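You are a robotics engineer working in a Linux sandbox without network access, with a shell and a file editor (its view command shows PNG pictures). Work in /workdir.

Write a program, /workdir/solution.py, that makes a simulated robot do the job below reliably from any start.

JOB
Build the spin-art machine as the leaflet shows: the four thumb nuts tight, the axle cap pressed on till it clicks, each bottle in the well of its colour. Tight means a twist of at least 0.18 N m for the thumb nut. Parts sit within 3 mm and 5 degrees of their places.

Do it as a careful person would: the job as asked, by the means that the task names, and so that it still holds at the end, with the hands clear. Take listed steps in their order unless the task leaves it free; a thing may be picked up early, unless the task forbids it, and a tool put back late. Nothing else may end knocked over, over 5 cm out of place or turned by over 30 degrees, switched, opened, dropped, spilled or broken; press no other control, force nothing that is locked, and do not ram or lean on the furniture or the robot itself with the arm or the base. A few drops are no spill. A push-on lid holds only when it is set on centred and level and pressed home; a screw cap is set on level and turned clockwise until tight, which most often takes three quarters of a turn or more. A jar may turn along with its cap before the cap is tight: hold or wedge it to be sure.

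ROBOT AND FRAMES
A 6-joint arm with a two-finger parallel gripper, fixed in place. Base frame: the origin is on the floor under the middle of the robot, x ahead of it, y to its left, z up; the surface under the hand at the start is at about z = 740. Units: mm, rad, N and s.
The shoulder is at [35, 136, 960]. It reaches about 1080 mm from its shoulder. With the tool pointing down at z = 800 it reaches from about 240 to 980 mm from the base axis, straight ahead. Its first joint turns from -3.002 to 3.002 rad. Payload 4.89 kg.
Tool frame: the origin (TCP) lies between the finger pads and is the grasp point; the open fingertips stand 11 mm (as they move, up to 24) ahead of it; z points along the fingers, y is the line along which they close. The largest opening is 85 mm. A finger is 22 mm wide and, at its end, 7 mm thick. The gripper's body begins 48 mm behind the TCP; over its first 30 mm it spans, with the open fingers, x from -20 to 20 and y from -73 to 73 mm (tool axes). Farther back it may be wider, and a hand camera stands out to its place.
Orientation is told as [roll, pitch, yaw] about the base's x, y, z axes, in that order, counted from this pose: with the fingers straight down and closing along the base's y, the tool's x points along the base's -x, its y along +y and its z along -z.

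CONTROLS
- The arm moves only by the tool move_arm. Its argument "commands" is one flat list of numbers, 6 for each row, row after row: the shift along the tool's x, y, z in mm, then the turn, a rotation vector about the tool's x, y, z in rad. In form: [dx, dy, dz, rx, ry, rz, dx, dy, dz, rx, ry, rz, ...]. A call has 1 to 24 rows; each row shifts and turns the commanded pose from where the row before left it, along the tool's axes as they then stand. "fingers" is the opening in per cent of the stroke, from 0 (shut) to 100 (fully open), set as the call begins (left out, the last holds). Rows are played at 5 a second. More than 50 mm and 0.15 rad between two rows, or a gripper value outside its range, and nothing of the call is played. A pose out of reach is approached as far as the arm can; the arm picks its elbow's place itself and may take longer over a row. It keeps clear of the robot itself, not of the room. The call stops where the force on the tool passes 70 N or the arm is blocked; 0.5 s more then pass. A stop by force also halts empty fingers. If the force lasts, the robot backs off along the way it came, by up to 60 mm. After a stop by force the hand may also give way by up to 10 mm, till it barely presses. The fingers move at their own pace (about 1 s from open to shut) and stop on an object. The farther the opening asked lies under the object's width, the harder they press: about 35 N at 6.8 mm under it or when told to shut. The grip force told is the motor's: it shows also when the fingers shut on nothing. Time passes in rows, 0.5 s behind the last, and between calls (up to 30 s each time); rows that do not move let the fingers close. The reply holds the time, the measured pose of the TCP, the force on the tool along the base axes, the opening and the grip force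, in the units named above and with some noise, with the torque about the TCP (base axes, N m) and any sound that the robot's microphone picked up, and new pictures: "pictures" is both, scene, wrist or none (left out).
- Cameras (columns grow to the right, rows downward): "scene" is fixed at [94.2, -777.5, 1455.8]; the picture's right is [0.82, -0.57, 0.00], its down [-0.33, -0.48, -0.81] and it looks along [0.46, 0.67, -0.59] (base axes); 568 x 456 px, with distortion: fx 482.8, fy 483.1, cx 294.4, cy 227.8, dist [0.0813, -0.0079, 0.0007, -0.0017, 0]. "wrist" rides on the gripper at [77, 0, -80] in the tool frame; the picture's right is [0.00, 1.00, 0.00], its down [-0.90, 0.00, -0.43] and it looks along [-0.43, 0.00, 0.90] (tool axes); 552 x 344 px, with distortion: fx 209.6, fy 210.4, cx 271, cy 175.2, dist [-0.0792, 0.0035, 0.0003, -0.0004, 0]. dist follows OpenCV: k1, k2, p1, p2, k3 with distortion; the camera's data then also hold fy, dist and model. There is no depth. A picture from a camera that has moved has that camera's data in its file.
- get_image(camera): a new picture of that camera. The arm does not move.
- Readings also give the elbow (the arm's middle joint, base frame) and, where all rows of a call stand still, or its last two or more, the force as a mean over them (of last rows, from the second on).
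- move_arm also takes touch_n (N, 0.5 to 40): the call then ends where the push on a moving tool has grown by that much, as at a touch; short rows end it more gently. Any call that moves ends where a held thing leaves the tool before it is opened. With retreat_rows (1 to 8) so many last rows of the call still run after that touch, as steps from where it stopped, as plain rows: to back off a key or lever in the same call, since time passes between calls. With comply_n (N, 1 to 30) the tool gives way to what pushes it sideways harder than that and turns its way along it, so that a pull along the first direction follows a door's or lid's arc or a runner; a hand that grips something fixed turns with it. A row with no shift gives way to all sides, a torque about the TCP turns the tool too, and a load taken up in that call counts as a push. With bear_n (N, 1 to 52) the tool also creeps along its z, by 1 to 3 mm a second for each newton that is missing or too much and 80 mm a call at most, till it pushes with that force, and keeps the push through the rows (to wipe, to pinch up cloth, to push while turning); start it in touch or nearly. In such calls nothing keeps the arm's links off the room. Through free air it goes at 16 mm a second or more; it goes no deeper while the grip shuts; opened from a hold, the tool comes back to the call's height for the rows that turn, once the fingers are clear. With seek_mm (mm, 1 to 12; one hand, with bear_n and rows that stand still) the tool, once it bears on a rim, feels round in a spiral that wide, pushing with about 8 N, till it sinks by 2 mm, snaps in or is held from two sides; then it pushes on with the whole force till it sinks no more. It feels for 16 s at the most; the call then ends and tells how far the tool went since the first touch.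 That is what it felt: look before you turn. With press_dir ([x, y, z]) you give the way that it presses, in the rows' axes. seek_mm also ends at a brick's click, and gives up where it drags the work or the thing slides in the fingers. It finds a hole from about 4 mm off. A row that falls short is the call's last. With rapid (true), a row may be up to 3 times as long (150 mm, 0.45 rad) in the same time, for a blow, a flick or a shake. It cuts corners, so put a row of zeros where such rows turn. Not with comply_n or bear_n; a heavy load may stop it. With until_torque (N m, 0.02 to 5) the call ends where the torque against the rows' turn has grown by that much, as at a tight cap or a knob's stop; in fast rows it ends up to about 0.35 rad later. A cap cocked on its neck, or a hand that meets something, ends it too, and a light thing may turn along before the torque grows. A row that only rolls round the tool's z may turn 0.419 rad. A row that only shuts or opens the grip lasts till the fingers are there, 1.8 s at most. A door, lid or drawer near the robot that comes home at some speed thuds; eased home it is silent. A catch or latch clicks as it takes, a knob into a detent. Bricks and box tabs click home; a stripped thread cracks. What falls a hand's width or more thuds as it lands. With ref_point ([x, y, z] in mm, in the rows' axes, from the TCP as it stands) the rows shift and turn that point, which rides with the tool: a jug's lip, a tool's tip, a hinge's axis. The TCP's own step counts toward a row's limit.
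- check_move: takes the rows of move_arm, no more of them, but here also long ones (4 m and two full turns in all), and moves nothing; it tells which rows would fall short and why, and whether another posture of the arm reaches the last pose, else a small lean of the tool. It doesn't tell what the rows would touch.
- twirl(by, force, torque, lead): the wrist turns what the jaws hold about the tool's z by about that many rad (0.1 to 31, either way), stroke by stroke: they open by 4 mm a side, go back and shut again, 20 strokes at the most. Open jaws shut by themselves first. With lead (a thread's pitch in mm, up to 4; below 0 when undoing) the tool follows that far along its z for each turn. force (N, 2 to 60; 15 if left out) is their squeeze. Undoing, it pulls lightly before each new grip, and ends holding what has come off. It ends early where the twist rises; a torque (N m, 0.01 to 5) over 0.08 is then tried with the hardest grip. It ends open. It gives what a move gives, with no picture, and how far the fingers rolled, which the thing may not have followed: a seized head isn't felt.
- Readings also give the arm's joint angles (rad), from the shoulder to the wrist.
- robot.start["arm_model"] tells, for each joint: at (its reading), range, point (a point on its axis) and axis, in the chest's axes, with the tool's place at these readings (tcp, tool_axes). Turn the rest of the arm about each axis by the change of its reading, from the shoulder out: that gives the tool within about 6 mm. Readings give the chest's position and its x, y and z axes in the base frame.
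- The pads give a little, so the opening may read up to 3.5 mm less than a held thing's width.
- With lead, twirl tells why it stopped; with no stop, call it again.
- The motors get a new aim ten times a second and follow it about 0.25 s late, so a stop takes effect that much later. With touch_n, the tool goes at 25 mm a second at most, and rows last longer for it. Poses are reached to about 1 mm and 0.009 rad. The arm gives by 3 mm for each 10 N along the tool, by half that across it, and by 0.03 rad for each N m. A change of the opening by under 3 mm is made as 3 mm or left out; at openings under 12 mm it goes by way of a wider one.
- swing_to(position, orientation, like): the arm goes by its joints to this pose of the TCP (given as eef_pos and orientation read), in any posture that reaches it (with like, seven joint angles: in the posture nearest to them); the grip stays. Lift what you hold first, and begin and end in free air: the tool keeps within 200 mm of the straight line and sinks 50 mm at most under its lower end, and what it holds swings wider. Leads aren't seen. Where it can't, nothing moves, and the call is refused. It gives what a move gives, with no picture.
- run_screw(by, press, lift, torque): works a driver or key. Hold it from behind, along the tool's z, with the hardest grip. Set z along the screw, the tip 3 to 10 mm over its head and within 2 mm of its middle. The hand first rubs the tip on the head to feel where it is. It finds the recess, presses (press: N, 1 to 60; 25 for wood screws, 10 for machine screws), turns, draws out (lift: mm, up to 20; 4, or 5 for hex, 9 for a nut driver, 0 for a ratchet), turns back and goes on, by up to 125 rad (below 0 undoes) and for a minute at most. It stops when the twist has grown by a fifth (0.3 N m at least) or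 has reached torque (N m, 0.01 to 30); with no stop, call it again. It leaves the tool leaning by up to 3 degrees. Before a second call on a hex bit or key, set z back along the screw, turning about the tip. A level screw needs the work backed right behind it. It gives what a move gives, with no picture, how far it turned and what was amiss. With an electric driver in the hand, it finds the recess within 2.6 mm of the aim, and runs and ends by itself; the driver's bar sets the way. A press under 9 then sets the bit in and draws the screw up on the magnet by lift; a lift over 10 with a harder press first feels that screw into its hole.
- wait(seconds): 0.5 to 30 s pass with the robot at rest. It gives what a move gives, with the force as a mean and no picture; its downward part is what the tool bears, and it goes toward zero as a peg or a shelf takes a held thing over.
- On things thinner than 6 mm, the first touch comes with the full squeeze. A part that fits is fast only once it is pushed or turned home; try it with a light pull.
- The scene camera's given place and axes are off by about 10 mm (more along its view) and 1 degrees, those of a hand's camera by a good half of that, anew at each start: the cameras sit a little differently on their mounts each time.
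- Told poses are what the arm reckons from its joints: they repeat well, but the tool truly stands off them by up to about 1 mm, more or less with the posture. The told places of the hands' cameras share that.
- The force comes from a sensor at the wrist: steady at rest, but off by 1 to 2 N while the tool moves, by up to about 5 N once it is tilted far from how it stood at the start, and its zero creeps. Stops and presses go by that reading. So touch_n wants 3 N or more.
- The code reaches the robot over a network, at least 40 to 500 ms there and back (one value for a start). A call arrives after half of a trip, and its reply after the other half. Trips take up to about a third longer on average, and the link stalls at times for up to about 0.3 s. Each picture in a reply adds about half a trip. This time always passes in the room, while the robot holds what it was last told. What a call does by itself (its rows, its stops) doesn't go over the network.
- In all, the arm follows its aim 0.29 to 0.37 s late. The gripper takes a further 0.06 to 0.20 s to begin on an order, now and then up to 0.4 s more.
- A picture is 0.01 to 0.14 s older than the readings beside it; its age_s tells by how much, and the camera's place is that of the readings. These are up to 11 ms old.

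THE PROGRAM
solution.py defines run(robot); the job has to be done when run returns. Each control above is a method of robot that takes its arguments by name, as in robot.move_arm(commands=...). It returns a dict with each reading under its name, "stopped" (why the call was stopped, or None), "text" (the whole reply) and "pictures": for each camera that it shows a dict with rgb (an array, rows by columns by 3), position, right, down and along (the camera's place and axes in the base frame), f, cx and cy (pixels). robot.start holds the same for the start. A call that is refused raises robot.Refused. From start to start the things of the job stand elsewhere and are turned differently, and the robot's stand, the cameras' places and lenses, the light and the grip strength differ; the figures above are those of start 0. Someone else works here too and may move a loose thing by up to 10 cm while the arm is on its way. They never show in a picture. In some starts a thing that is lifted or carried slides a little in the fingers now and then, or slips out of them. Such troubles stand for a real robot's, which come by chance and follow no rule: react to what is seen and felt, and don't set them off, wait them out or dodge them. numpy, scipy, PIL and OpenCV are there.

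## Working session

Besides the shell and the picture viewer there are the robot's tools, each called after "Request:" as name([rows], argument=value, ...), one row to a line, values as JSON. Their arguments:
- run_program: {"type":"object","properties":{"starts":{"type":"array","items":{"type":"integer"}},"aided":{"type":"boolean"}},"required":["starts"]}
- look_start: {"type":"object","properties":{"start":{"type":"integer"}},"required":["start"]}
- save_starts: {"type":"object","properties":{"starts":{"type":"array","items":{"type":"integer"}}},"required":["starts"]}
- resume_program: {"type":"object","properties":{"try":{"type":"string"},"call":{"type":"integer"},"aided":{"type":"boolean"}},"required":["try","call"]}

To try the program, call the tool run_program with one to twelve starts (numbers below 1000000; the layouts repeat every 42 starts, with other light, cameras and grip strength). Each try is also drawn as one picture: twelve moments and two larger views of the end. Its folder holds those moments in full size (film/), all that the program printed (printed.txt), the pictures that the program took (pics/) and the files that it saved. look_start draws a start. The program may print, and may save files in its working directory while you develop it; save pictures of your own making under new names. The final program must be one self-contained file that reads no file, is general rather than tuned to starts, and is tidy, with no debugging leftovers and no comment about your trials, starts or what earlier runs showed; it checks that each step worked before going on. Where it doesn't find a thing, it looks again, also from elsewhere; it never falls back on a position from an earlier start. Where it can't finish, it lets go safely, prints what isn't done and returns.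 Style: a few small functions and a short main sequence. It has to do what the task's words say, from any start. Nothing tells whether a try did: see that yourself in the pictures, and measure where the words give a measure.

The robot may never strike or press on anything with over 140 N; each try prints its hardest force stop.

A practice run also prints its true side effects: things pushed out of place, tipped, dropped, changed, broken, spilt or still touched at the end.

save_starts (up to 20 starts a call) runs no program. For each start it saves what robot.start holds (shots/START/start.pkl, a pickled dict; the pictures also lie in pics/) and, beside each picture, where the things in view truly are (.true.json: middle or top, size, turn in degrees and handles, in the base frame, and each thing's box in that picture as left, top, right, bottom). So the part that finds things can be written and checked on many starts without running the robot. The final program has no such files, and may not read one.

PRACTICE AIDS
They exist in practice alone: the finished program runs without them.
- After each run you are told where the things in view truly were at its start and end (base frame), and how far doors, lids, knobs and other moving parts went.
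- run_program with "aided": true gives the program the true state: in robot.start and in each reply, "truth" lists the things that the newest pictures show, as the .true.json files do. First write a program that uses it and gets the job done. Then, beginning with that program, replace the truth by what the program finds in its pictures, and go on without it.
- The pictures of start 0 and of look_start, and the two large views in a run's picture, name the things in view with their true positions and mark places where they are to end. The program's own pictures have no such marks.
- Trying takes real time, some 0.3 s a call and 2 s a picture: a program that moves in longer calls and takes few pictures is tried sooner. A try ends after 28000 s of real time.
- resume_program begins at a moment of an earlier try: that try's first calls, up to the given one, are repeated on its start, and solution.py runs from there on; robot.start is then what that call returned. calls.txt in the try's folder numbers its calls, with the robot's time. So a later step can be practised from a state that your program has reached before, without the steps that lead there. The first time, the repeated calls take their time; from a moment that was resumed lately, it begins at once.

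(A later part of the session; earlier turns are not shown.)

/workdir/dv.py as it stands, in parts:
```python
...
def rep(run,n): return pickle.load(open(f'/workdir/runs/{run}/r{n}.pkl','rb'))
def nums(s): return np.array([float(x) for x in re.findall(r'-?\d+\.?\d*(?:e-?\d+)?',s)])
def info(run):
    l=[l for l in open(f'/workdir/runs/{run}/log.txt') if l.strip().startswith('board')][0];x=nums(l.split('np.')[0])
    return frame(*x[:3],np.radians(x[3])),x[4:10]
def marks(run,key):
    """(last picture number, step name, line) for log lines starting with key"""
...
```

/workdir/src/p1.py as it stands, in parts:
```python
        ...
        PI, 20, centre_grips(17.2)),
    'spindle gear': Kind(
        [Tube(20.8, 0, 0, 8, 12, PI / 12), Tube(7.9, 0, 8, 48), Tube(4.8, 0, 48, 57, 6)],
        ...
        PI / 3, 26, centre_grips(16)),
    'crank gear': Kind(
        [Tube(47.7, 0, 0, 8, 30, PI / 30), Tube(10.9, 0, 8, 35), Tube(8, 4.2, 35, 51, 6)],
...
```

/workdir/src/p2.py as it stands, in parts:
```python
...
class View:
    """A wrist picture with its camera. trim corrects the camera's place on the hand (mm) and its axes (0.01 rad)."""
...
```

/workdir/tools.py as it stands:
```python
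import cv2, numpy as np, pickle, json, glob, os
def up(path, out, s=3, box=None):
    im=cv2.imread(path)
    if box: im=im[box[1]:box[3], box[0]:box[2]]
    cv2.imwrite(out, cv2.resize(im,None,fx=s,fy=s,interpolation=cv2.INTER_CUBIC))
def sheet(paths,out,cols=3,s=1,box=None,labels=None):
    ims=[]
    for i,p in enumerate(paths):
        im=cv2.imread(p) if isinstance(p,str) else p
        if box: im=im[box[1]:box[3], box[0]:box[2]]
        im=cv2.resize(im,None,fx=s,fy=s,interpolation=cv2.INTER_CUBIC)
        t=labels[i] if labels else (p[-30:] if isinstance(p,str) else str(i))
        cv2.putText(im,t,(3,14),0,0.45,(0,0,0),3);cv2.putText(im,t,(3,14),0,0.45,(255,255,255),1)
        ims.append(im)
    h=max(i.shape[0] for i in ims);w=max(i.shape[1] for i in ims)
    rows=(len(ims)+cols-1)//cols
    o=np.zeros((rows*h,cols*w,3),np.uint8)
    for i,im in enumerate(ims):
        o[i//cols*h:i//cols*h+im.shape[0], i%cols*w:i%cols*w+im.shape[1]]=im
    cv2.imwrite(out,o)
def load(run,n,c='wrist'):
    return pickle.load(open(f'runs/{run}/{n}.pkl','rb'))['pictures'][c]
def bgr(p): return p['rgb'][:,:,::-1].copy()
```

```bash
cd /workdir && for s in 1 2 3 5 6 11; do echo "#### $s"; grep -E 'TROUBLE|GIVE|MOVED|SEEK|TWIST|PRESS|TIGHT|TURNED|DONE|SURVEY|aside' runs/014_start$s/log.txt | cut -c1-130; done
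```

```text
#### 1
    aside [390. 240.]
    aside [694. 560.]
    TURNED 38.1 [-0.02, 0.08, -0.12]
    TIGHT 0.27 -0.01 -0.1 30.2 True
    TURNED 37.8 [-0.13, 0.1, -0.17]
    TIGHT 0.27 -0.03 -0.15 30.1 True
    aside [ 438. -144.]
    TURNED 38.1 [-0.09, -0.02, -0.15]
    TIGHT 0.27 -0.04 -0.12 29.6 True
    TURNED 37.8 [-0.09, -0.05, -0.15]
    TIGHT 0.27 -0.04 -0.12 30.2 True
    SEEK gap 1.4 [0.7  1.02] it sank and bears agai
    SEEK gap 3.9 [-1.77 -2.36] 
    SEEK gap 0.3 [-2.2  -0.12] 
    aside [710. -96.]
    SEEK gap -0.9 [-0.01 -1.57] it sank and bears agai
    PRESS 7.5 [-1.8, -0.3, 14.7]  snap
    DONE
#### 2
    SEEK gap 0.1 [0.68 6.21] it sank and bears agai
    aside [ 854. -176.]
    SEEK gap -0.8 [-0.28  0.15] it sank and bears agai
    SEEK gap 0.7 [-0.16  0.12] it sank and bears agai
    TURNED 37.8 [-0.06, 0.05, -0.12]
    TIGHT 0.27 0.0 -0.2 38.9 True
    TURNED 37.7 [0.2, 0.02, -0.15]
    TIGHT 0.27 -0.03 -0.15 38.7 True
    TURNED 37.8 [-0.15, 0.01, -0.11]
    TIGHT 0.27 -0.02 -0.19 38.7 True
    TURNED 37.8 [-0.04, 0.07, -0.18]
    TIGHT 0.27 0.0 -0.21 38.8 True
    SEEK gap 3.1 [-1.07  1.38] it sank and bears agai
    SEEK gap 6.1 [-0.66 -0.57] it sank and bears agai
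    SEEK gap 8.0 [-0.58 -3.27] it sank and bears agai
    TWIST 29.999999999999996
    SEEK gap 2.2 [ 3.72 -6.98] 
    aside [614. 640.]
    PRESS 12.5 [-3.9, -1.3, 22.2]  snap
    aside [726. 512.]
    DONE
#### 3
    SEEK gap 9.9 [-0.88 -1.23] it sank and bears agai
    SEEK gap 9.6 [-0.72 -0.56] it sank and bears agai
    SEEK gap 9.2 [-0.4  0.5] it sank and bears agai
    TWIST 10.0
    SEEK gap 8.9 [-0.85  1.75] it sank and bears agai
    SEEK gap 1.8 [-2.65 -0.84] 
    SEEK gap -4.1 [-1.82 -0.61] it sank and bears agai
    aside [886. 192.]
    TURNED 38.1 [-0.02, -0.14, -0.13]
    TIGHT 0.27 0.0 -0.04 21.3 True
    TURNED 37.8 [-0.01, -0.07, -0.14]
    TIGHT 0.27 -0.01 0.0 21.8 True
    TURNED 37.8 [-0.1, -0.17, -0.15]
    TIGHT 0.27 -0.01 -0.01 22.2 True
    TURNED 38.0 [0.1, -0.11, -0.11]
    TIGHT 0.27 0.01 0.13 22.0 False
    TIGHT 0.22 0.0 -0.05 22.0 True
    TROUBLE stopped in row 5: the held thing left the tool; the commanded pose is now the measured one [861.9   0.  858.7] 
    SURVEY [('splash guard', array([870., -34.]))]
    TROUBLE stopped in row 13: the held thing left the tool; the commanded pose is now the measured one [738.6  19.7 852.6] 
    SURVEY [('turntable', array([765., -61.]))]
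    SEEK gap -3.6 [ 0.12 -2.92] it sank and bears agai
    aside [694. 560.]
    SEEK gap 4.4 [0.4  1.67] 
    SEEK gap 5.3 [-0.06  2.16] 
    SEEK gap 4.8 [-1.99  0.78] 
    TROUBLE the canvas does not go on [752.  246.4 854.2] 
    aside [598. 240.]
    SURVEY [('canvas', array([598., 241.]))]
    aside [854. -48.]
    TROUBLE stopped in row 14: the held thing left the tool; the commanded pose is now the measured one [767.8  27.2 845.1] 
    SURVEY [('crank', array([ 778., -418.]))]
    TROUBLE the crank is not where it was [ 778.6 -417.5  857.8] 
    SURVEY [('crank', array([ 778., -419.]))]
    TROUBLE the crank is not where it was [ 778.2 -418.8  858.8] 
    SURVEY [('crank', array([ 778., -419.]))]
#### 5
    TROUBLE stopped in row 5: the held thing left the tool; the commanded pose is now the measured one [ 772.8 -259.2  837.8] 
    SURVEY [('double gear', array([ 791., -300.]))]
    SEEK gap 48.1 [-0.08 -3.03] 
    SEEK gap 0.1 [ 1.19 -6.2 ] it sank and bears agai
    aside [ 886. -192.]
    SEEK gap -0.8 [-1.12 -0.54] it sank and bears agai
    TURNED 37.9 [-0.06, -0.02, -0.14]
    TIGHT 0.27 -0.02 -0.09 27.0 True
    TURNED 38.1 [-0.01, 0.02, -0.18]
    TIGHT 0.27 -0.01 -0.07 26.9 True
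    TURNED 37.8 [-0.08, 0.08, -0.12]
    TIGHT 0.27 0.0 -0.1 26.7 True
    TURNED 38.1 [-0.13, 0.04, -0.12]
    TIGHT 0.27 0.0 -0.06 27.2 True
    aside [ 870. -256.]
    SEEK gap -1.5 [-1.86 -0.27] it sank and bears agai
    SEEK gap -1.3 [ 0.43 -1.79] it sank and bears agai
    aside [ 822. -144.]
    SEEK gap -0.5 [ 0.98 -0.64] it sank and bears agai
    PRESS 12.5 [-3.2, -0.1, 23.8]  snap
    aside [790. 432.]
    DONE
#### 6
    TROUBLE the double gear is not in the fingers [606.2 -70.8 783.7] 
    SURVEY [('double gear', array([614., -10.]))]
    aside [790. 272.]
    aside [806. 272.]
    SEEK gap 2.6 [ 0.38 -0.01] it sank and bears agai
    SEEK gap 1.1 [0.82 0.81] it sank and bears agai
    TURNED 38.1 [0.02, -0.09, -0.12]
    TIGHT 0.27 0.0 -0.12 29.0 True
    SEEK gap -1.9 [-0.01 -0.85] it sank and bears agai
    TURNED 37.8 [-0.06, -0.15, -0.12]
    TIGHT 0.27 -0.01 -0.15 28.7 True
    SEEK gap -1.2 [-0.7  -1.91] it sank and bears agai
    TURNED 38.1 [0.03, -0.19, -0.1]
    TIGHT 0.27 0.0 -0.13 28.1 True
    TURNED 37.9 [0.01, -0.1, -0.14]
    TIGHT 0.27 0.0 -0.11 28.8 True
    aside [774. -32.]
    aside [454. -96.]
    SEEK gap -2.3 [-0.97 -2.55] it sank and bears agai
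    PRESS 0 [-1.0, 0.9, 1.0]  snap
    DONE
#### 11
    SEEK gap -0.9 [-0.95  0.95] it sank and bears agai
    SEEK gap -0.0 [-0.01  1.42] it sank and bears agai
    aside [806. 288.]
    aside [662. 560.]
    SEEK gap 1.5 [-0.26 -0.4 ] it sank and bears agai
    SEEK gap 0.9 [-1.76 -1.28] it sank and bears agai
    TURNED 37.8 [-0.12, -0.02, -0.13]
    TIGHT 0.27 -0.03 -0.06 21.8 True
    TURNED 37.8 [-0.07, 0.01, -0.13]
    TIGHT 0.27 0.0 -0.04 22.6 True
    aside [438. 144.]
    TURNED 37.9 [-0.03, 0.03, -0.13]
    TIGHT 0.27 0.01 -0.02 21.8 True
    TURNED 38.0 [-0.08, 0.0, -0.12]
    TIGHT 0.27 0.01 0.15 21.6 False
    TIGHT 0.22 0.01 -0.04 22.0 True
    SEEK gap -5.9 [-1.36 -1.14] it sank and bears agai
    aside [758. -96.]
    PRESS 12.5 [-4.0, 2.5, 25.3]  snap
    aside [694. 560.]
    DONE
```

```bash
cd /workdir && cat > o14.py <<'E'
from dv import *
ims=[];labs=[]
for run,k in (('014_start2',4),('014_start5',4)):
    board,trim=info(run)
    m=marks(run,'fit');c=marks(run,'close');h=marks(run,'in hand')
    print(m[k],c[k],h[k])
    for n in (m[k][0],c[k][0],h[k][0]):
        v=View(rep(run,n),trim);ims.append(v.picture['rgb'][:,:,::-1].copy());labs.append(f'{run} {n}')
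sheet(ims,'v/a.png',3,1,labels=labs)
E
python o14.py
```

```text
(98, 'spacer', 'fit [771.51 367.03 740.42] -0.0 0.45') (101, 'spacer', 'close [ 0.32  0.28 -0.52] tool [-0.12 -0.57 36.9 ] turn -0.0 0.35') (105, 'spacer', 'in hand [-0.08  0.64 36.34] change [ 0.04  1.21 -0.57] [ 0.01  0.18 -0.01] 0.42')
(111, 'spacer', 'fit [835.78 163.9  739.82] -10.6 0.72') (114, 'spacer', 'close [0.27 0.12 0.1 ] tool [ 0.15  0.22 36.28] turn -0.0 0.62') (133, 'spacer', 'in hand [ 1.22  0.66 35.54] change [-0.01  0.27  0.3 ] [ 0.   -0.05  0.  ] 0.44')
```

View /workdir/v/a.png

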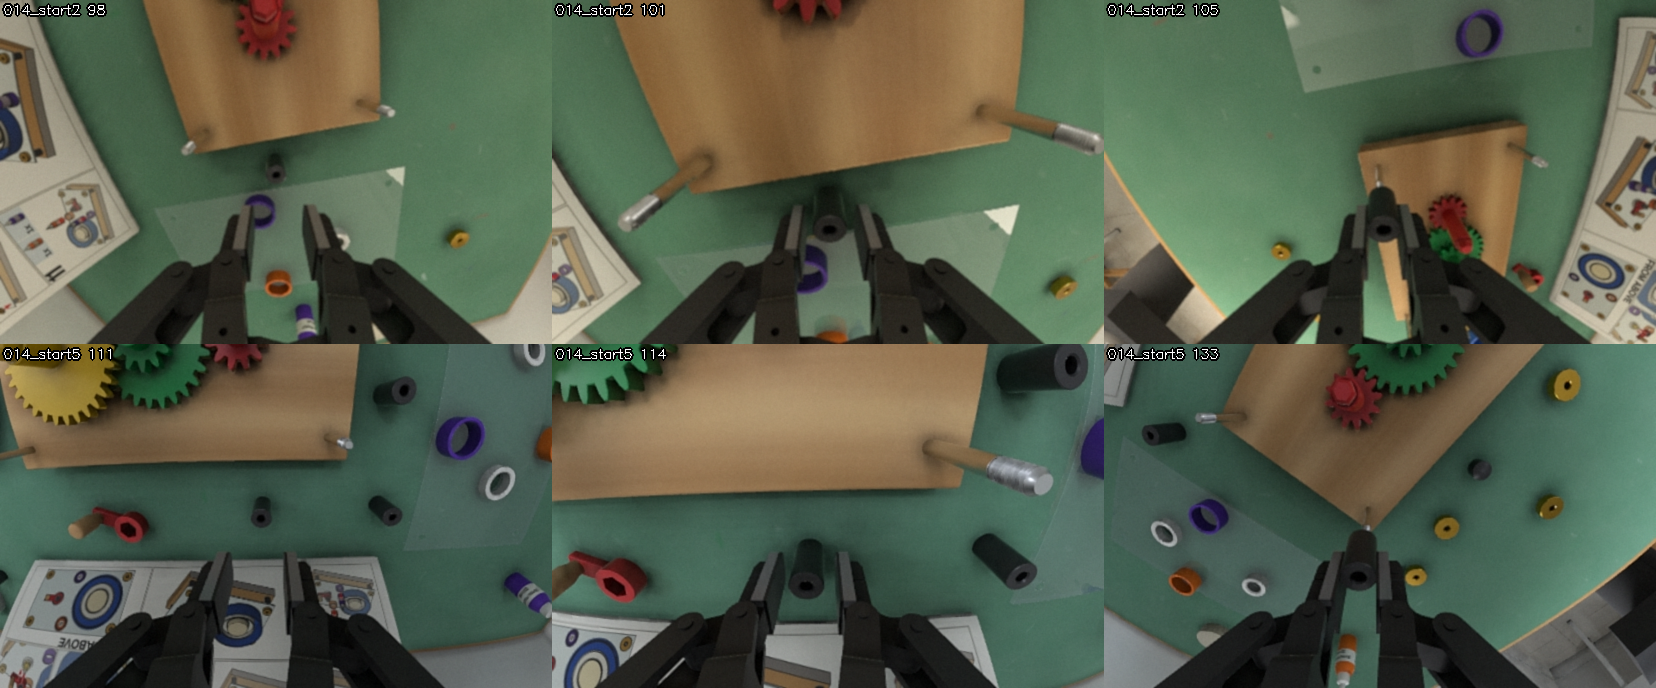

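```bash
cd /workdir && grep -v '^#' runs/014_start3/log.txt | cut -c1-150 | awk '/===== splash/{p=1} p' | grep -v STATE; grep -B12 -A3 'not in the fingers' runs/014_start6/log.txt | cut -c1-220
```

```text
    ===== splash guard
    plan splash guard [874.31 -46.46] cost 0.0 8.7 [ 0.    0.    6.11 36.5 ] 0.0
    sight [(array([877.13, -45.48]), 1.36)]
    fit [873.63 -44.93 739.72] -6.2 0.49
    close [-0.16 -0.21  1.2 ] tool [ 0.21 -0.16 27.28] turn -0.0 0.59
    TROUBLE stopped in row 5: the held thing left the tool; the commanded pose is now the measured one [861.9   0.  858.7] 
    track [-0.02 -0.05] 0.07 0.49 [755.18 186.58]
    SURVEY [('splash guard', array([870., -34.]))]
    plan splash guard [870.28 -34.12] cost 0.1 8.7 [ 0.   0.   0.  36.5] 0.0
    sight [(array([873.46, -31.85]), 1.36)]
    fit [869.94 -31.96 739.72] -4.8 0.49
    close [-0.4  -0.29  1.34] tool [ 0.78 -0.72 26.84] turn -0.0 0.59
    in hand [ 0.74  0.2  27.05] change [-0.04  0.92  0.21] [ 0.22  0.27 -0.02] 0.6
    seat cost 47.3 err [ 0.39 -0.98  0.03 -0.    0.   -0.  ]
    RESULT splash guard gap 0.9 [-0.24 -0.13]
    track [-0.05  0.07] -0.01 0.53 [755.13 186.65]
    after [-0.1   0.12] -0.9 0.63 [1.0, 1.0, 1.0]
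    ===== turntable
    plan turntable [ 831.11 -210.74] cost 0.1 97.0 [28.6  34.09  5.59  3.5 ] 0.0
    sight [(array([ 830.49, -211.03]), 1.67)]
    fit [ 830.47 -210.86  739.72] 2.3 0.65
    close [-0.42  0.91  0.53] tool [  0.44 -43.52  35.05] turn 4.93 0.62
    TROUBLE stopped in row 13: the held thing left the tool; the commanded pose is now the measured one [738.6  19.7 852.6] 
    track [-0.13 -0.12] -0.04 0.54 [755.   186.52]
    SURVEY [('turntable', array([765., -61.]))]
    plan turntable [765.35 -61.41] cost 0.1 97.1 [28.6  34.09  5.59  3.5 ] 0.0
    sight [(array([765.68, -61.43]), 1.62), (array([836.89, 103.32]), 0.82)]
    fit [765.58 -60.92 739.72] 13.7 0.66
    close [0.34 0.53 0.71] tool [  0.42 -44.07  34.68] turn 0.41 0.7
    in hand [ -0.18 -43.42  35.13] change [-0.59  0.66  0.45] [-0.26  0.35 -0.86] 0.75
    seat cost 395.3 err [ 0.19  0.93 -0.45 -0.01 -0.   -0.  ]
    RESULT turntable gap 2.8 [ 0.52 -0.55]
    in hand [ -0.12 -43.45  30.98] change [ 0.05 -0.03 -4.16] [ 0.46 -0.25  0.18] 0.48
    SEEK gap -3.6 [ 0.12 -2.92] it sank and bears agai
    track [ 0.16 -0.98] 0.17 0.48 [755.16 185.54]
    after [-3.04 -1.18] 1.5 0.33 [1.0, 0.97, 0.86]
    ===== canvas
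    plan canvas [790.44 648.01] cost 3.5 3.5 [ 0.    0.    0.52 56.  ] 20.0
    sight [(array([790.89, 648.46]), 1.95), (array([894.  , 795.09]), 1.12), (array([818.35, 789.77]), 0.95), (array([691.85, 794.7 ]), 0.89)]
    fit [790.88 648.45 739.72] 0.0 0.93
    close [-0.29 -0.06  0.69] tool [ 5.89  0.64 26.59] turn -0.01 0.77
    aside [694. 560.]
    plan canvas [694. 560.] cost 0.0 125.1 [ 0.    0.    0.52 56.  ] 0.0
    sight [(array([695.3 , 559.58]), 1.89)]
    fit [695.32 559.59 739.72] 4.4 0.88
    close [-0.16 -0.03  0.7 ] tool [ 0.15  0.33 24.49] turn -0.01 0.8
    in hand [-0.09  0.04 24.43] change [-0.24 -0.29 -0.06] [0.13 0.3  0.03] 0.73
    seat cost 409.3 err [-0.13 -0.6  -0.35 -0.    0.   -0.  ]
    RESULT canvas gap 6.5 [ 1.06 -0.57]
    in hand [-0.03 -0.03 24.5 ] change [ 0.07 -0.07  0.07] [0.03 0.59 0.02] 0.83
    SEEK gap 4.4 [0.4  1.67] 
    in hand [-0.03 -0.16 23.59] change [-0.   -0.13 -0.91] [-0.14 -0.61  0.  ] 0.76
    SEEK gap 5.3 [-0.06  2.16] 
    in hand [-0.17 -0.17 23.68] change [-0.14 -0.01  0.09] [-0.01 -0.11 -0.01] 0.81
    SEEK gap 4.8 [-1.99  0.78] 
    in hand [-0.3   0.   22.84] change [-0.13  0.17 -0.84] [-0.07  0.31 -0.01] 0.71
    TROUBLE the canvas does not go on [752.  246.4 854.2] 
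    aside [598. 240.]
    track [-0.02 -0.04] 0.04 0.49 [755.14 185.51]
    SURVEY [('canvas', array([598., 241.]))]
    plan canvas [597.54 240.61] cost 0.1 125.1 [ 0.  0.  0. 56.] 0.0
    sight [(array([598.08, 240.99]), 1.87), (array([668.65,  91.4 ]), 0.73), (array([666.39, 273.13]), 0.71), (array([665.28, 233.78]), 0.66)]
    fit [598.14 240.97 739.72] 1.0 0.86
    close [-0.32  0.02  0.46] tool [ 0.7  -0.1  25.33] turn -0.0 0.84
    in hand [ 0.66  0.03 25.44] change [-0.04  0.13  0.1 ] [-0.01 -0.22  0.  ] 0.7
    seat cost 368.9 err [-0.12  0.32 -0.35 -0.    0.    0.  ]
    RESULT canvas gap 0.5 [0.41 0.47]
    track [-0.12 -0.11] -0.07 0.49 [755.02 185.4 ]
    after [0.19 0.35] 0.0 0.84 [1.0, 1.0, 0.03]
    ===== crank
    plan crank [887.26 103.54] cost 5501.3 5501.3 [ 0  0  0 30] -25.0
    sight [(array([887.13, 104.47]), 1.65)]
    fit [887.   104.54 739.72] 76.1 0.7
    close [ 0.41 -0.27  1.38] tool [-5.91 -0.62 28.79] turn 0.35 0.7
    aside [854. -48.]
    plan crank [854. -48.] cost 0.4 2.0 [ 0  0  0 30] 0.0
    sight [(array([853.39, -47.15]), 1.86)]
    fit [853.37 -47.14 739.72] 64.6 0.89
    close [-0.39 -0.22  0.67] tool [-0.16 -0.42 27.01] turn -0.43 0.73
    TROUBLE stopped in row 14: the held thing left the tool; the commanded pose is now the measured one [767.8  27.2 845.1] 
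    track [-0.06  0.16] 0.02 0.49 [754.96 185.56]
    SURVEY [('crank', array([ 778., -418.]))]
    plan crank [ 777.72 -418.4 ] cost 0.3 1.9 [ 0  0  0 30] 0.0
    sight [(array([ 775.85, -426.06]), 0.84)]
    TROUBLE the crank is not where it was [ 778.6 -417.5  857.8] 
    track [-0.23  0.41] 0.02 0.48 [754.73 185.96]
    SURVEY [('crank', array([ 778., -419.]))]
    plan crank [ 777.79 -418.95] cost 0.3 1.9 [ 0  0  0 30] 0.0
    sight [(array([ 775.06, -427.47]), 0.83)]
    TROUBLE the crank is not where it was [ 778.2 -418.8  858.8] 
    track [ 0.29 -0.37] -0.03 0.48 [755.01 185.6 ]
    SURVEY [('crank', array([ 778., -419.]))]
    STATE 0 call 30
    ===== double gear
    plan double gear [605.99 -70.25] cost 0.1 1.2 [ 0.   0.   0.  17.2] 0.0
#31 move_arm n=9 {'fingers': 33.76} -> t=83.0 p=[605.5, -70.2, 858.7] o=[0.002, -0.005, 0.002] F=[0.0, 0.0, -0.1] T=[0.01, 0.04, 0.02] w=28.8 g=0.1 stop=None 
#32 move_arm n=1 {'pictures': 'wrist'} -> t=84.2 p=[605.7, -69.9, 858.6] o=[-0.002, -0.004, 0.001] F=[0.02, 0.22, -0.25] T=[0.0, 0.03, 0.01] w=28.8 g=0.0 stop=None 
    sight [(array([606.04, -70.36]), 1.36)]
    fit [606.03 -70.36 740.02] 92.7 0.68
#33 move_arm n=3 {} -> t=86.2 p=[606.1, -70.4, 802.2] o=[0.0, 0.0, 0.049] F=[-0.1, -0.1, -0.1] T=[0.04, -0.01, 0.01] w=28.8 g=0.1 stop=None 
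#34 move_arm n=5 {'touch_n': 5} -> t=88.2 p=[606.2, -70.6, 784.3] o=[0.0, 0.0, 0.049] F=[-0.2, -0.1, 0.0] T=[0.04, -0.03, 0.01] w=28.8 g=0.1 stop=None 
#35 move_arm n=1 {'pictures': 'wrist'} -> t=89.3 p=[606.2, -70.6, 784.4] o=[0.0, 0.0, 0.049] F=[-0.29, -0.13, 0.2] T=[0.09, -0.02, 0.02] w=28.8 g=0.1 stop=None 
    close [ 0.05 -0.15 -0.12] tool [ 0.11  0.1  44.5 ] turn 54.93 0.41
#36 move_arm n=2 {'fingers': 8.47} -> t=91.6 p=[606.2, -70.8, 783.7] o=[0.0, 0.0, 0.04] F=[-0.31, -0.05, 0.45] T=[0.0, -0.04, 0.02] w=8.1 g=0.0 stop=None 
    TROUBLE the double gear is not in the fingers [606.2 -70.8 783.7] 
#37 move_arm n=2 {'fingers': 19.53} -> t=93.1 p=[606.2, -70.8, 783.7] o=[0.0, 0.0, 0.04] F=[-0.32, -0.01, 0.47] T=[-0.02, -0.02, 0.03] w=16.7 g=0.0 stop=None 
#38 move_arm n=4 {} -> t=94.9 p=[606.3, -70.4, 814.1] o=[0.0, 0.0, 0.04] F=[-0.1, -0.3, -0.2] T=[0.05, 0.02, 0.0] w=16.7 g=0.1 stop=None 
#39 move_arm n=3 {'fingers': 100.0} -> t=96.5 p=[605.9, -70.4, 899.9] o=[0.002, 0.002, 0.002] F=[-0.2, 0.1, -0.6] T=[0.0, 0.0, -0.02] w=84.9 g=0.0 stop=None 
```

```bash
cd /workdir && cat > o15.py <<'E'
from dv import *
import collections
for key in ('after','track'):
  D=collections.defaultdict(list)
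  for s in (1,2,3,5,6,11):
    for n,name,t in marks(f'014_start{s}',key): D[name].append(f'{s}:'+(re.sub(r'\s+',' ',t[len(key):]) if key=='after' else re.sub(r'\s+',' ',t[len(key):].rsplit('[',1)[0])))
  for k,v in D.items():
    if key=='track' and k in('double gear','spindle gear','crank gear','spacer'):continue
    print(key,k,' |'.join(v[:8]))
E
python o15.py
```

```text
after double gear 1: [-0.14 0.09] 0.0 0.72 [1.0, 1.0, 1.0] |2: [-0.33 0.24] 0.0 0.65 [1.0, 1.0, 1.0] |3: [-0.02 0.29] -0.5 0.74 [1.0, 1.0, 1.0] |5: [ 0.44 -0.2 ] -1.0 0.75 [1.0, 1.0, 1.0] |6: [0.32 0.23] 0.7 0.72 [1.0, 1.0, 1.0] |11: [-0.43 -0.19] -0.1 0.74 [1.0, 1.0, 1.0]
after spindle gear 1: [ 0.29 -0. ] 0.3 0.43 [1.0, 1.0, 1.0] |2: [0.28 0.45] 0.3 0.39 [1.0, 1.0, 1.0] |3: [0.53 0.24] -2.8 0.47 [0.97, 1.0, 1.0] |5: [-0.56 -0.68] 0.9 0.51 [1.0, 1.0, 1.0] |6: [-0.25 -0.24] 1.2 0.5 [1.0, 1.0, 1.0] |11: [0.36 0.4 ] 0.0 0.52 [1.0, 1.0, 1.0]
after crank gear 1: [ 0.24 -0.45] 0.8 0.68 [1.0, 0.92, 1.0] |2: [ 0.68 -0.46] -0.2 0.68 [1.0, 0.92, 1.0] |3: [ 0.51 -0.29] -0.2 0.64 [1.0, 0.92, 1.0] |5: [ 0.11 -0.76] -0.5 0.66 [1.0, 0.92, 1.0] |6: [-0.38 -0.61] -0.7 0.67 [1.0, 0.92, 1.0] |11: [ 0.42 -0.1 ] -0.2 0.7 [1.0, 0.92, 1.0]
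after spacer 1: [ 1.17 -1.24] -5.5 0.6 [0.24, 0.76, 0.86] |1: [-0.41 0.06] -8.8 0.74 [0.43, 1.0, 0.94] |1: [-0.28 -0.45] -9.6 0.72 [0.75, 0.84, 1.0] |1: [1.45 0.04] -10.4 0.66 [0.52, 1.0, 0.81] |2: [-0.02 -2.27] -11.6 0.65 [0.19, 0.83, 0.99] |2: [-0.16 -2.75] 0.1 0.4 [0.19, 0.24, 1.0] |2: [-1.15 -0.99] -9.3 0.77 [0.67, 0.84, 0.99] |2: [1.15 1.33] -11.7 0.68 [0.88, 0.91, 0.94]
after cover 1: [-0.07 -0.17] 0.1 0.57 [1.0, 1.0, 0.92, 0.98] |2: [0.18 0.14] -0.2 0.56 [1.0, 1.0, 0.94, 0.99] |3: [-0.02 -0.04] 0.1 0.58 [1.0, 0.99, 0.92, 1.0] |5: [-0.05 0.04] -0.0 0.54 [1.0, 1.0, 0.84, 0.99] |6: [-0. 0.04] -0.1 0.63 [1.0, 1.0, 0.84, 1.0] |11: [ 0.05 -0.02] -0.2 0.53 [1.0, 1.0, 0.84, 1.0]
after thumb nut 1: [ 1.56 -0.02] -2.6 0.66 [0.97, 1.0] |1: [ 0.5 -0.43] -11.5 0.57 [1.0, 1.0] |1: [ 0.41 -0.35] -12.4 0.56 [1.0, 1.0] |1: [ 0.58 -0.16] -13.8 0.68 [1.0, 1.0] |2: [ 1.03 -0.9 ] -4.5 0.6 [1.0, 1.0] |2: [-0.1 0.23] -10.6 0.57 [1.0, 1.0] |2: [ 0.06 -0.31] -12.5 0.55 [1.0, 1.0] |2: [-0.5 -0.1] -12.9 0.77 [1.0, 1.0]
after splash guard 1: [-0.01 -0.2 ] 1.6 0.73 [1.0, 0.94, 1.0] |2: [ 0.03 -0.31] -3.1 0.65 [1.0, 0.92, 1.0] |3: [-0.1 0.12] -0.9 0.63 [1.0, 1.0, 1.0] |5: [-0.15 0.12] -3.2 0.72 [1.0, 1.0, 1.0] |6: [-0.26 0.23] -0.0 0.68 [1.0, 0.97, 1.0] |11: [-0.21 0.17] -0.8 0.66 [1.0, 1.0, 1.0]
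after turntable 1: [0.68 0.29] 2.9 0.35 [1.0, 0.74, 1.0] |2: [0.95 0.01] -3.1 0.59 [1.0, 1.0, 1.0] |3: [-3.04 -1.18] 1.5 0.33 [1.0, 0.97, 0.86] |5: [-2.04 -2.57] 0.1 0.27 [1.0, 0.99, 1.0] |6: [-0.93 -1.73] -0.9 0.67 [1.0, 0.97, 1.0] |11: [-1.69 0.12] 1.7 0.71 [1.0, 1.0, 1.0]
after canvas 1: [-1.63 0.58] -1.8 0.92 [1.0, 1.0, 0.45] |2: [0.39 0.21] 0.4 0.88 [1.0, 1.0, 0.29] |3: [0.19 0.35] 0.0 0.84 [1.0, 1.0, 0.03] |5: [0.85 0.17] 1.2 0.87 [1.0, 1.0, 0.2] |6: [-1.05 -0.52] 1.4 0.86 [1.0, 1.0, 0.17] |11: [-0.48 0. ] 2.1 0.91 [1.0, 1.0, 0.26]
after crank 1: [ 0.72 -0.47] -0.8 0.54 [1.0, 1.0, 0.92] |2: [-0.31 -0.28] -1.2 0.52 [1.0, 1.0, 0.92] |5: [0.96 0.77] -1.8 0.55 [1.0, 1.0, 0.92] |6: [ 1.86 -0.82] -1.5 0.6 [0.92, 1.0, 0.92] |11: [0.59 0.5 ] -1.6 0.51 [1.0, 1.0, 0.92]
after axle cap 1: [ 0.18 -0.78] 5.0 0.95 [1.0, 1.0] |2: [-0.56 -0.02] 4.3 0.85 [1.0, 1.0] |5: [-0.11 -0.13] -5.6 0.8 [1.0, 0.91] |6: [ 0.81 -1.56] 6.2 0.8 [0.8, 0.94] |11: [ 0.61 -0.36] -0.0 0.85 [1.0, 0.87]
after purple bottle 1: [-0.08 0.68] -1.8 0.48 [0.72, 0.5, 1.0, 1.0] |2: [-0.01 0.95] 2.5 0.52 [0.75, 0.42, 1.0, 1.0] |5: [-0.03 0.13] -2.4 0.44 [0.72, 0.75, 1.0, 1.0] |6: [-0.05 1.19] 0.1 0.53 [0.73, 0.5, 1.0, 1.0] |11: [0.2 1.12] 0.7 0.44 [0.67, 0.59, 1.0, 1.0]
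after orange bottle 1: [-0.23 0.25] 0.1 0.54 [0.68, 0.51, 1.0, 0.81] |2: [0.29 0.7 ] 0.1 0.61 [0.68, 0.52, 1.0, 0.82] |5: [-0.45 1.12] 0.0 0.59 [0.68, 0.55, 1.0, 0.81] |6: [0.02 0.01] 0.4 0.65 [0.7, 0.51, 1.0, 0.81] |11: [0.15 0.4 ] 0.0 0.64 [0.68, 0.51, 1.0, 0.82]
track cover 1: [-0.06 0.55] 0.08 0.5  |2: [0.15 0.34] 0.11 0.52  |3: [ 0.15 -0. ] -0.14 0.5  |5: [0.35 0.51] 0.16 0.49  |6: [0.62 1.19] -0.1 0.58  |11: [-1.25 -0.94] 0.24 0.5 
track thumb nut 1: [ 0.24 -0.06] -0.12 0.5  |1: [-0.37 0.19] 0.06 0.53  |1: [-0.09 -0.27] -0.33 0.5  |1: [-0.49 0.69] 0.24 0.48  |2: [-0.44 0.21] -0.27 0.49  |2: [-0.5 -0.78] 0.19 0.5  |2: [-0.24 -0.18] -0.14 0.5  |2: [0.09 0.33] 0.01 0.52 
track splash guard 1: [-0.35 0.28] 0.23 0.59  |2: [-0.02 0.04] -0.0 0.52  |3: [-0.02 -0.05] 0.07 0.49  |3: [-0.05 0.07] -0.01 0.53  |5: [-0.31 0.26] 0.12 0.56  |6: [-0.02 0.66] -0.16 0.54  |11: [-0.12 0.63] -0.18 0.55 
track turntable 1: [ 0.92 -0.25] -0.51 0.5  |2: [-0.67 -5.61] 0.58 0.49  |3: [-0.13 -0.12] -0.04 0.54  |3: [ 0.16 -0.98] 0.17 0.48  |5: [-0.34 -0.44] 0.21 0.54  |6: [-0.16 0.47] 0.17 0.51  |11: [-0.93 -0.89] 0.34 0.53 
track canvas 1: [0.15 0.18] 0.05 0.52  |2: [0.24 0.24] 0.02 0.5  |3: [-0.02 -0.04] 0.04 0.49  |3: [-0.12 -0.11] -0.07 0.49  |5: [ 0.12 -0.03] -0.02 0.51  |6: [-0.18 -0.05] -0.02 0.5  |11: [ 0.31 -0.03] 0.06 0.5 
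track crank 1: [-0.18 0.03] -0.01 0.5  |2: [-0. 0.11] 0.08 0.47  |3: [-0.06 0.16] 0.02 0.49  |3: [-0.23 0.41] 0.02 0.48  |3: [ 0.29 -0.37] -0.03 0.48  |5: [-0.08 0.38] -0.02 0.52  |6: [ 0.44 -0.07] 0.06 0.5  |11: [-0.22 0.02] -0.17 0.48 
track axle cap 1: [-0.1 -0.19] 0.02 0.5  |2: [-0.2 -0.17] -0.12 0.47  |5: [ 0.13 -0.13] -0.04 0.5  |6: [-0.03 0.28] -0.05 0.51  |11: [ 0.17 -0.18] 0.23 0.5 
track purple bottle 1: [0.24 0.28] 0.0 0.5  |2: [0.27 0.13] -0.02 0.45  |5: [-0.2 0.22] -0.03 0.5  |6: [-0.4 -0.18] 0.07 0.5  |11: [-0.1 0.26] -0.31 0.48 
track orange bottle 1: [-0.17 -0.34] 0.05 0.5  |2: [-0.17 -0.34] -0.01 0.47  |5: [-0.1 -0.08] 0.14 0.49  |6: [0.21 0.11] 0.05 0.49  |11: [0.24 0.47] 0.13 0.47 
```

View /workdir/runs/014_start3/film.png

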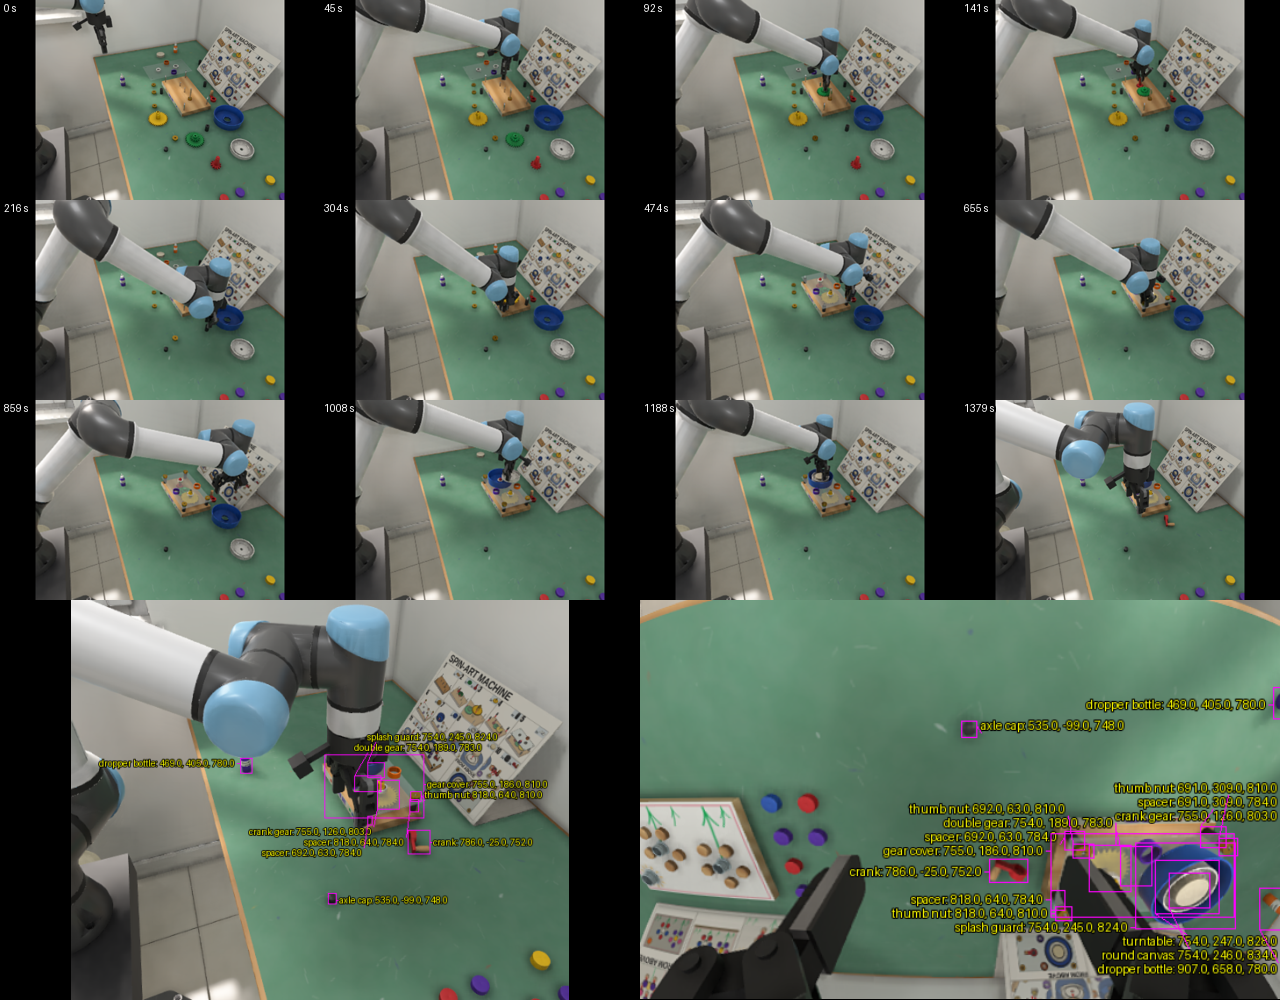

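```bash
cd /workdir && grep -n -A14 'row 14: the held' runs/014_start3/log.txt | cut -c1-200 | head -50; ls runs/014_start3 | grep '^r' | sed 's/r//;s/.pkl//' | sort -n | tail -40 | tr '\n' ' '
```

```text
749:#505 move_arm n=22 {} -> t=1226.0 p=[767.8, 27.2, 845.1] o=[-0.002, 0.0, -0.444] F=[-0.5, -0.2, 1.3] T=[0.05, -0.08, 0.0] w=20.0 g=0.0 stop=stopped in row 14: the held thing left the tool; the com
750:    TROUBLE stopped in row 14: the held thing left the tool; the commanded pose is now the measured one [767.8  27.2 845.1] 
751-#506 move_arm n=2 {'fingers': 33.53} -> t=1227.3 p=[767.8, 27.3, 845.2] o=[0.0, 0.0, -0.444] F=[-0.87, -0.16, 1.7] T=[0.07, -0.13, 0.0] w=28.1 g=0.2 stop=None 
752-#507 move_arm n=4 {} -> t=1228.8 p=[767.9, 27.3, 875.2] o=[0.0, 0.0, -0.444] F=[-1.6, 0.4, 1.5] T=[-0.02, -0.22, 0.01] w=28.1 g=0.0 stop=None 
753-#508 move_arm n=4 {'fingers': 100.0} -> t=1230.5 p=[767.7, 27.4, 900.0] o=[0.0, -0.002, 0.005] F=[-0.9, 0.4, 1.2] T=[-0.04, -0.14, 0.02] w=84.7 g=0.1 stop=None 
754-#509 move_arm n=1 {'pictures': 'wrist'} -> t=1231.4 p=[767.8, 27.4, 900.0] o=[0.0, -0.002, 0.002] F=[-1.2, 0.32, 1.69] T=[-0.08, -0.19, 0.02] w=84.7 g=0.1 stop=None 
755-#510 move_arm n=12 {'fingers': 100.0} -> t=1234.8 p=[767.7, 27.6, 900.0] o=[0.002, -0.002, 1.496] F=[-1.0, -0.1, 1.7] T=[0.03, -0.15, -0.01] w=84.7 g=0.0 stop=None 
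756-#511 move_arm n=1 {'pictures': 'wrist'} -> t=1235.7 p=[767.7, 27.6, 900.0] o=[0.002, -0.002, 1.494] F=[-1.0, 0.02, 1.94] T=[0.03, -0.16, 0.0] w=84.7 g=0.0 stop=None 
757-#512 move_arm n=24 {'fingers': 100.0} -> t=1241.5 p=[767.6, 27.8, 900.1] o=[-0.002, -0.002, -1.496] F=[-1.3, -0.3, 1.7] T=[0.07, -0.2, 0.0] w=84.7 g=0.1 stop=None 
758-#513 move_arm n=1 {'pictures': 'wrist'} -> t=1242.5 p=[767.6, 27.8, 900.1] o=[-0.002, -0.002, -1.496] F=[-1.11, -0.18, 1.61] T=[0.04, -0.15, 0.0] w=84.7 g=0.0 stop=None 
759-#514 move_arm n=12 {'fingers': 100.0} -> t=1245.8 p=[785.6, 185.5, 935.3] o=[-0.003, 0.003, -0.004] F=[-0.8, -0.1, 1.6] T=[0.05, -0.13, 0.02] w=84.7 g=0.1 stop=None 
760-#515 move_arm n=1 {'pictures': 'wrist'} -> t=1246.8 p=[785.5, 185.1, 935.0] o=[-0.003, 0.003, -0.005] F=[-1.07, -0.43, 1.61] T=[0.11, -0.13, 0.01] w=84.7 g=0.0 stop=None 
761-    track [-0.06  0.16] 0.02 0.49 [754.96 185.56]
762-#516 move_arm n=3 {'fingers': 100.0} -> t=1248.4 p=[785.3, 185.1, 1019.5] o=[-0.003, 0.003, -0.005] F=[-1.3, -0.2, 2.0] T=[0.03, -0.18, 0.0] w=84.7 g=0.1 stop=None 
763-#517 move_arm n=6 {} -> t=1250.4 p=[554.1, 184.3, 1019.3] o=[0.004, -0.009, 0.004] F=[-0.6, -0.6, 1.7] T=[0.11, -0.08, 0.01] w=84.7 g=0.0 stop=None 
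764-#518 move_arm n=1 {'pictures': 'wrist'} -> t=1251.4 p=[554.5, 184.3, 1019.3] o=[0.002, -0.005, 0.004] F=[-1.06, -0.77, 1.25] T=[0.13, -0.19, 0.01] w=84.7 g=0.1 stop=None 
474 477 480 488 490 493 500 503 509 511 513 515 518 520 522 524 526 528 530 534 536 539 541 544 546 548 550 552 554 556 560 562 565 567 570 572 574 576 578 580 
```

```bash
cd /workdir && for s in 1 2 5 6 11; do echo "## $s"; awk '/===== turntable/{p=1} /===== canvas/{p=0} p' runs/014_start$s/log.txt | awk '/seat cost/{q=1} q' | sed 's/move_arm//; s/o=\[[^]]*\]//; s/the commanded pose.*//' | cut -c1-200 | grep -v "fingers': 100\|pictures\|STATE" | head -16; done
```

```text
## 1
    seat cost 118.3 err [-0.75 -0.08  0.15 -0.01  0.    0.  ]
#360  n=13 {'touch_n': 8} -> t=919.4 p=[637.8, 233.3, 853.9]  F=[0.9, 1.0, 2.9] T=[-0.22, 0.11, -0.03] w=4.1 g=26.0 stop=stopped in row 13: the force on the tool changed by as much as was asked; 
    RESULT turntable gap 2.6 [0.51 0.38]
    in hand [  1.28 -43.16  29.21] change [ 0.34  0.35 -3.92] [ 0.63 -0.41  0.59] 0.58
#362  n=2 {'bear_n': 10, 'seek_mm': 3} -> t=927.0 p=[641.4, 235.3, 842.2]  F=[3.05, 2.18, 7.08] T=[-0.31, 0.18, -0.01] w=4.9 g=27.6 stop=stopped in row 2: it sank and bears again, or is held from two 
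    SEEK gap 1.4 [0.7  1.02] it sank and bears agai
#363  n=2 {'fingers': 15.76} -> t=929.2 p=[640.2, 234.2, 843.4]  F=[-2.95, -2.29, 4.61] T=[-0.15, 0.0, -0.08] w=11.3 g=0.1 stop=None 
#364  n=4 {} -> t=931.0 p=[641.6, 235.3, 871.0]  F=[0.8, 1.3, -0.5] T=[-0.19, 0.11, -0.06] w=12.8 g=0.0 stop=None 
    track [ 0.92 -0.25] -0.51 0.5 [607.62 141.76]
    after [0.68 0.29] 2.9 0.35 [1.0, 0.74, 1.0]
## 2
    seat cost 434.3 err [-0.49  1.01 -0.54  0.    0.   -0.  ]
#348  n=13 {'touch_n': 8} -> t=959.4 p=[719.3, 275.3, 855.5]  F=[-0.7, 0.9, 1.9] T=[-0.08, -0.15, 0.0] w=3.1 g=34.4 stop=stopped in row 13: the force on the tool changed by as much as was asked; 
    RESULT turntable gap 4.4 [-0.36  0.81]
    in hand [ 0.55 43.31 30.4 ] change [ 0.22 -0.09 -2.52] [-0.64 -0.13 -0.3 ] 0.66
#350  n=2 {'bear_n': 10, 'seek_mm': 3} -> t=967.7 p=[715.6, 278.1, 845.2]  F=[-1.52, 1.52, 7.71] T=[-0.18, -0.11, -0.07] w=3.8 g=34.7 stop=stopped in row 2: it sank and bears again, or is held from tw
    SEEK gap 3.1 [-1.07  1.38] it sank and bears agai
    in hand [ 0.67 43.65 27.44] change [ 0.12  0.34 -2.97] [-0.31 -0.03 -0.16] 0.47
#352  n=2 {'bear_n': 10, 'seek_mm': 3} -> t=981.8 p=[714.7, 274.3, 844.9]  F=[-1.0, 1.61, 8.15] T=[-0.27, -0.15, 0.0] w=3.8 g=35.1 stop=stopped in row 2: it sank and bears again, or is held from two s
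    SEEK gap 6.1 [-0.66 -0.57] it sank and bears agai
    in hand [ 0.67 43.62 26.91] change [ 0.   -0.04 -0.53] [-0.39 -0.07 -0.01] 0.46
#354  n=2 {'bear_n': 10, 'seek_mm': 3} -> t=999.0 p=[715.1, 273.0, 844.7]  F=[0.03, 2.89, 8.03] T=[-0.15, -0.04, 0.02] w=3.5 g=34.3 stop=stopped in row 2: it sank and bears again, or is held from two 
    SEEK gap 8.0 [-0.58 -3.27] it sank and bears agai
    in hand [ 0.76 43.5  28.55] change [ 0.09 -0.11  1.64] [-0.57  0.02 -0.11] 0.66
    TWIST 29.999999999999996
#356  n=1 {} -> t=1001.7 p=[714.7, 272.8, 846.8]  F=[2.1, 2.1, 3.0] T=[-0.09, -0.07, 0.06] w=3.1 g=34.4 stop=None 
#357  n=5 {} -> t=1003.8 p=[707.6, 253.0, 848.3]  F=[1.4, 1.0, 1.0] T=[-0.07, 0.16, -0.06] w=3.1 g=34.4 stop=None 
## 5
    seat cost 273.9 err [-0.26  0.46 -0.02 -0.    0.    0.  ]
#382  n=13 {'touch_n': 8} -> t=880.7 p=[664.6, 151.7, 855.5]  F=[-2.2, -0.5, 1.6] T=[-0.08, 0.07, -0.06] w=4.3 g=23.7 stop=stopped in row 13: the force on the tool changed by as much as was asked; 
    RESULT turntable gap 5.1 [-0.59 -0.09]
    in hand [ -0.26 -42.79  30.73] change [ 0.32 -0.01 -1.97] [0.49 0.33 0.25] 0.7
#384  n=2 {'bear_n': 10, 'seek_mm': 3} -> t=885.7 p=[660.4, 151.3, 842.4]  F=[-3.23, -0.09, 6.02] T=[-0.08, -0.06, -0.02] w=5.8 g=24.5 stop=stopped in row 2: it sank and bears again, or is held from t
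    SEEK gap -1.5 [-1.86 -0.27] it sank and bears agai
#385  n=2 {'fingers': 16.82} -> t=887.6 p=[661.8, 151.3, 843.8]  F=[2.69, 0.37, 2.07] T=[-0.02, 0.09, -0.04] w=13.0 g=0.0 stop=None 
#386  n=4 {} -> t=889.1 p=[661.1, 151.7, 871.3]  F=[0.2, 0.4, -0.9] T=[-0.07, 0.03, -0.01] w=14.0 g=0.1 stop=None 
    track [-0.34 -0.44] 0.21 0.54 [707.9   92.05]
    after [-2.04 -2.57] 0.1 0.27 [1.0, 0.99, 1.0]
## 6
    seat cost 304.9 err [-0.25 -0.07  0.29 -0.01  0.    0.  ]
#388  n=13 {'touch_n': 8} -> t=1008.4 p=[641.7, 291.9, 850.3]  F=[-2.0, 1.6, 4.4] T=[-0.25, -0.06, -0.05] w=3.1 g=24.1 stop=None 
    RESULT turntable gap -0.8 [-0.77 -0.21]
#389  n=2 {'fingers': 15.29} -> t=1010.4 p=[641.7, 291.8, 850.6]  F=[-0.88, 0.86, 0.43] T=[-0.15, -0.08, -0.02] w=12.7 g=0.2 stop=None 
#390  n=4 {} -> t=1012.1 p=[642.3, 291.3, 877.6]  F=[-0.9, 0.6, -0.7] T=[-0.06, -0.09, -0.03] w=12.7 g=0.1 stop=None 
    track [-0.16  0.47] 0.17 0.51 [656.36 191.72]
    after [-0.93 -1.73] -0.9 0.67 [1.0, 0.97, 1.0]
## 11
    seat cost 298.1 err [ 0.24 -0.4   0.23  0.   -0.   -0.  ]
#372  n=13 {'touch_n': 8} -> t=930.8 p=[620.2, 178.4, 855.1]  F=[-1.8, -0.8, 3.5] T=[-0.11, 0.05, -0.01] w=3.6 g=18.4 stop=stopped in row 13: the force on the tool changed by as much as was asked; 
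    RESULT turntable gap 3.2 [-0.04 -0.75]
    in hand [  0.05 -43.26  33.04] change [-0.14 -0.09 -0.61] [ 0.07  0.03 -0.19] 0.76
#374  n=2 {'bear_n': 10, 'seek_mm': 3} -> t=936.2 p=[617.5, 177.1, 843.2]  F=[-1.74, -1.27, 6.86] T=[0.05, -0.03, 0.01] w=4.8 g=18.7 stop=stopped in row 2: it sank and bears again, or is held from two
    SEEK gap -5.9 [-1.36 -1.14] it sank and bears agai
#375  n=2 {'fingers': 15.65} -> t=937.6 p=[618.0, 177.3, 843.0]  F=[1.92, 0.9, 2.9] T=[-0.07, 0.04, -0.01] w=12.4 g=0.2 stop=None 
#376  n=4 {} -> t=939.3 p=[617.7, 177.0, 872.2]  F=[0.1, 0.3, 0.5] T=[-0.05, 0.02, -0.01] w=12.8 g=0.2 stop=None 
    track [-0.93 -0.89] 0.34 0.53 [656.79 139.67]
    after [-1.69  0.12] 1.7 0.71 [1.0, 1.0, 1.0]
```

```bash
cd /workdir && cat > o15.py <<'E'
from dv import *
import collections
D=collections.defaultdict(list)
for s in (1,2,3,5,6,11):
    for n,name,t in marks(f'014_start{s}','RESULT'):
        x=nums(t.split('gap')[1]);D[name].append(x[0])
for k,v in D.items(): print(k,np.array(v))
E
python o15.py
```

```text
double gear [-0.5  1.   0.3 -0.1  0.9  0.3]
spindle gear [ 1.2  1.7 10.2  9.   1.5  0.5  0.6]
crank gear [1.4 1.6 1.6 1.7 1.3 1.9]
spacer [ 0.1 -0.1  1.1  0.2 -0.7 48.2 -0.8 34.1  0.7 -0.1 34.4 -0.6  0.3 48.2  0.4 47.3  0.7  0.2  0.2 -0.6 46.1 35.6  0.9 48.7]
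cover [ 0.4 17.2  0.5  1.1 10.1  3.3]
thumb nut [ 0.6  0.5 -0.4 -2.   0.1  0.4  0.2  0.4  0.8 -0.2 -0.5 -0.2  0.8  0.6  0.5  1.2  0.9  2.8  3.3 -0.6  1.   0.7  0.1  0.4]
splash guard [0.7 0.9 0.9 1.  0.7 1.3]
turntable [ 2.6  4.4  5.1  2.8  5.1 -0.8  3.2]
canvas [5.7 1.4 6.5 0.5 5.4 2.2 0.8]
crank [0.7 1.  0.3 1.  1.4]
axle cap [ 5.7 -0.7  6.2  7.2 -0.7]
purple bottle [0.7 0.5 2.  1.1 0.9]
orange bottle [0.5 1.1 0.8 1.1 2. ]
```

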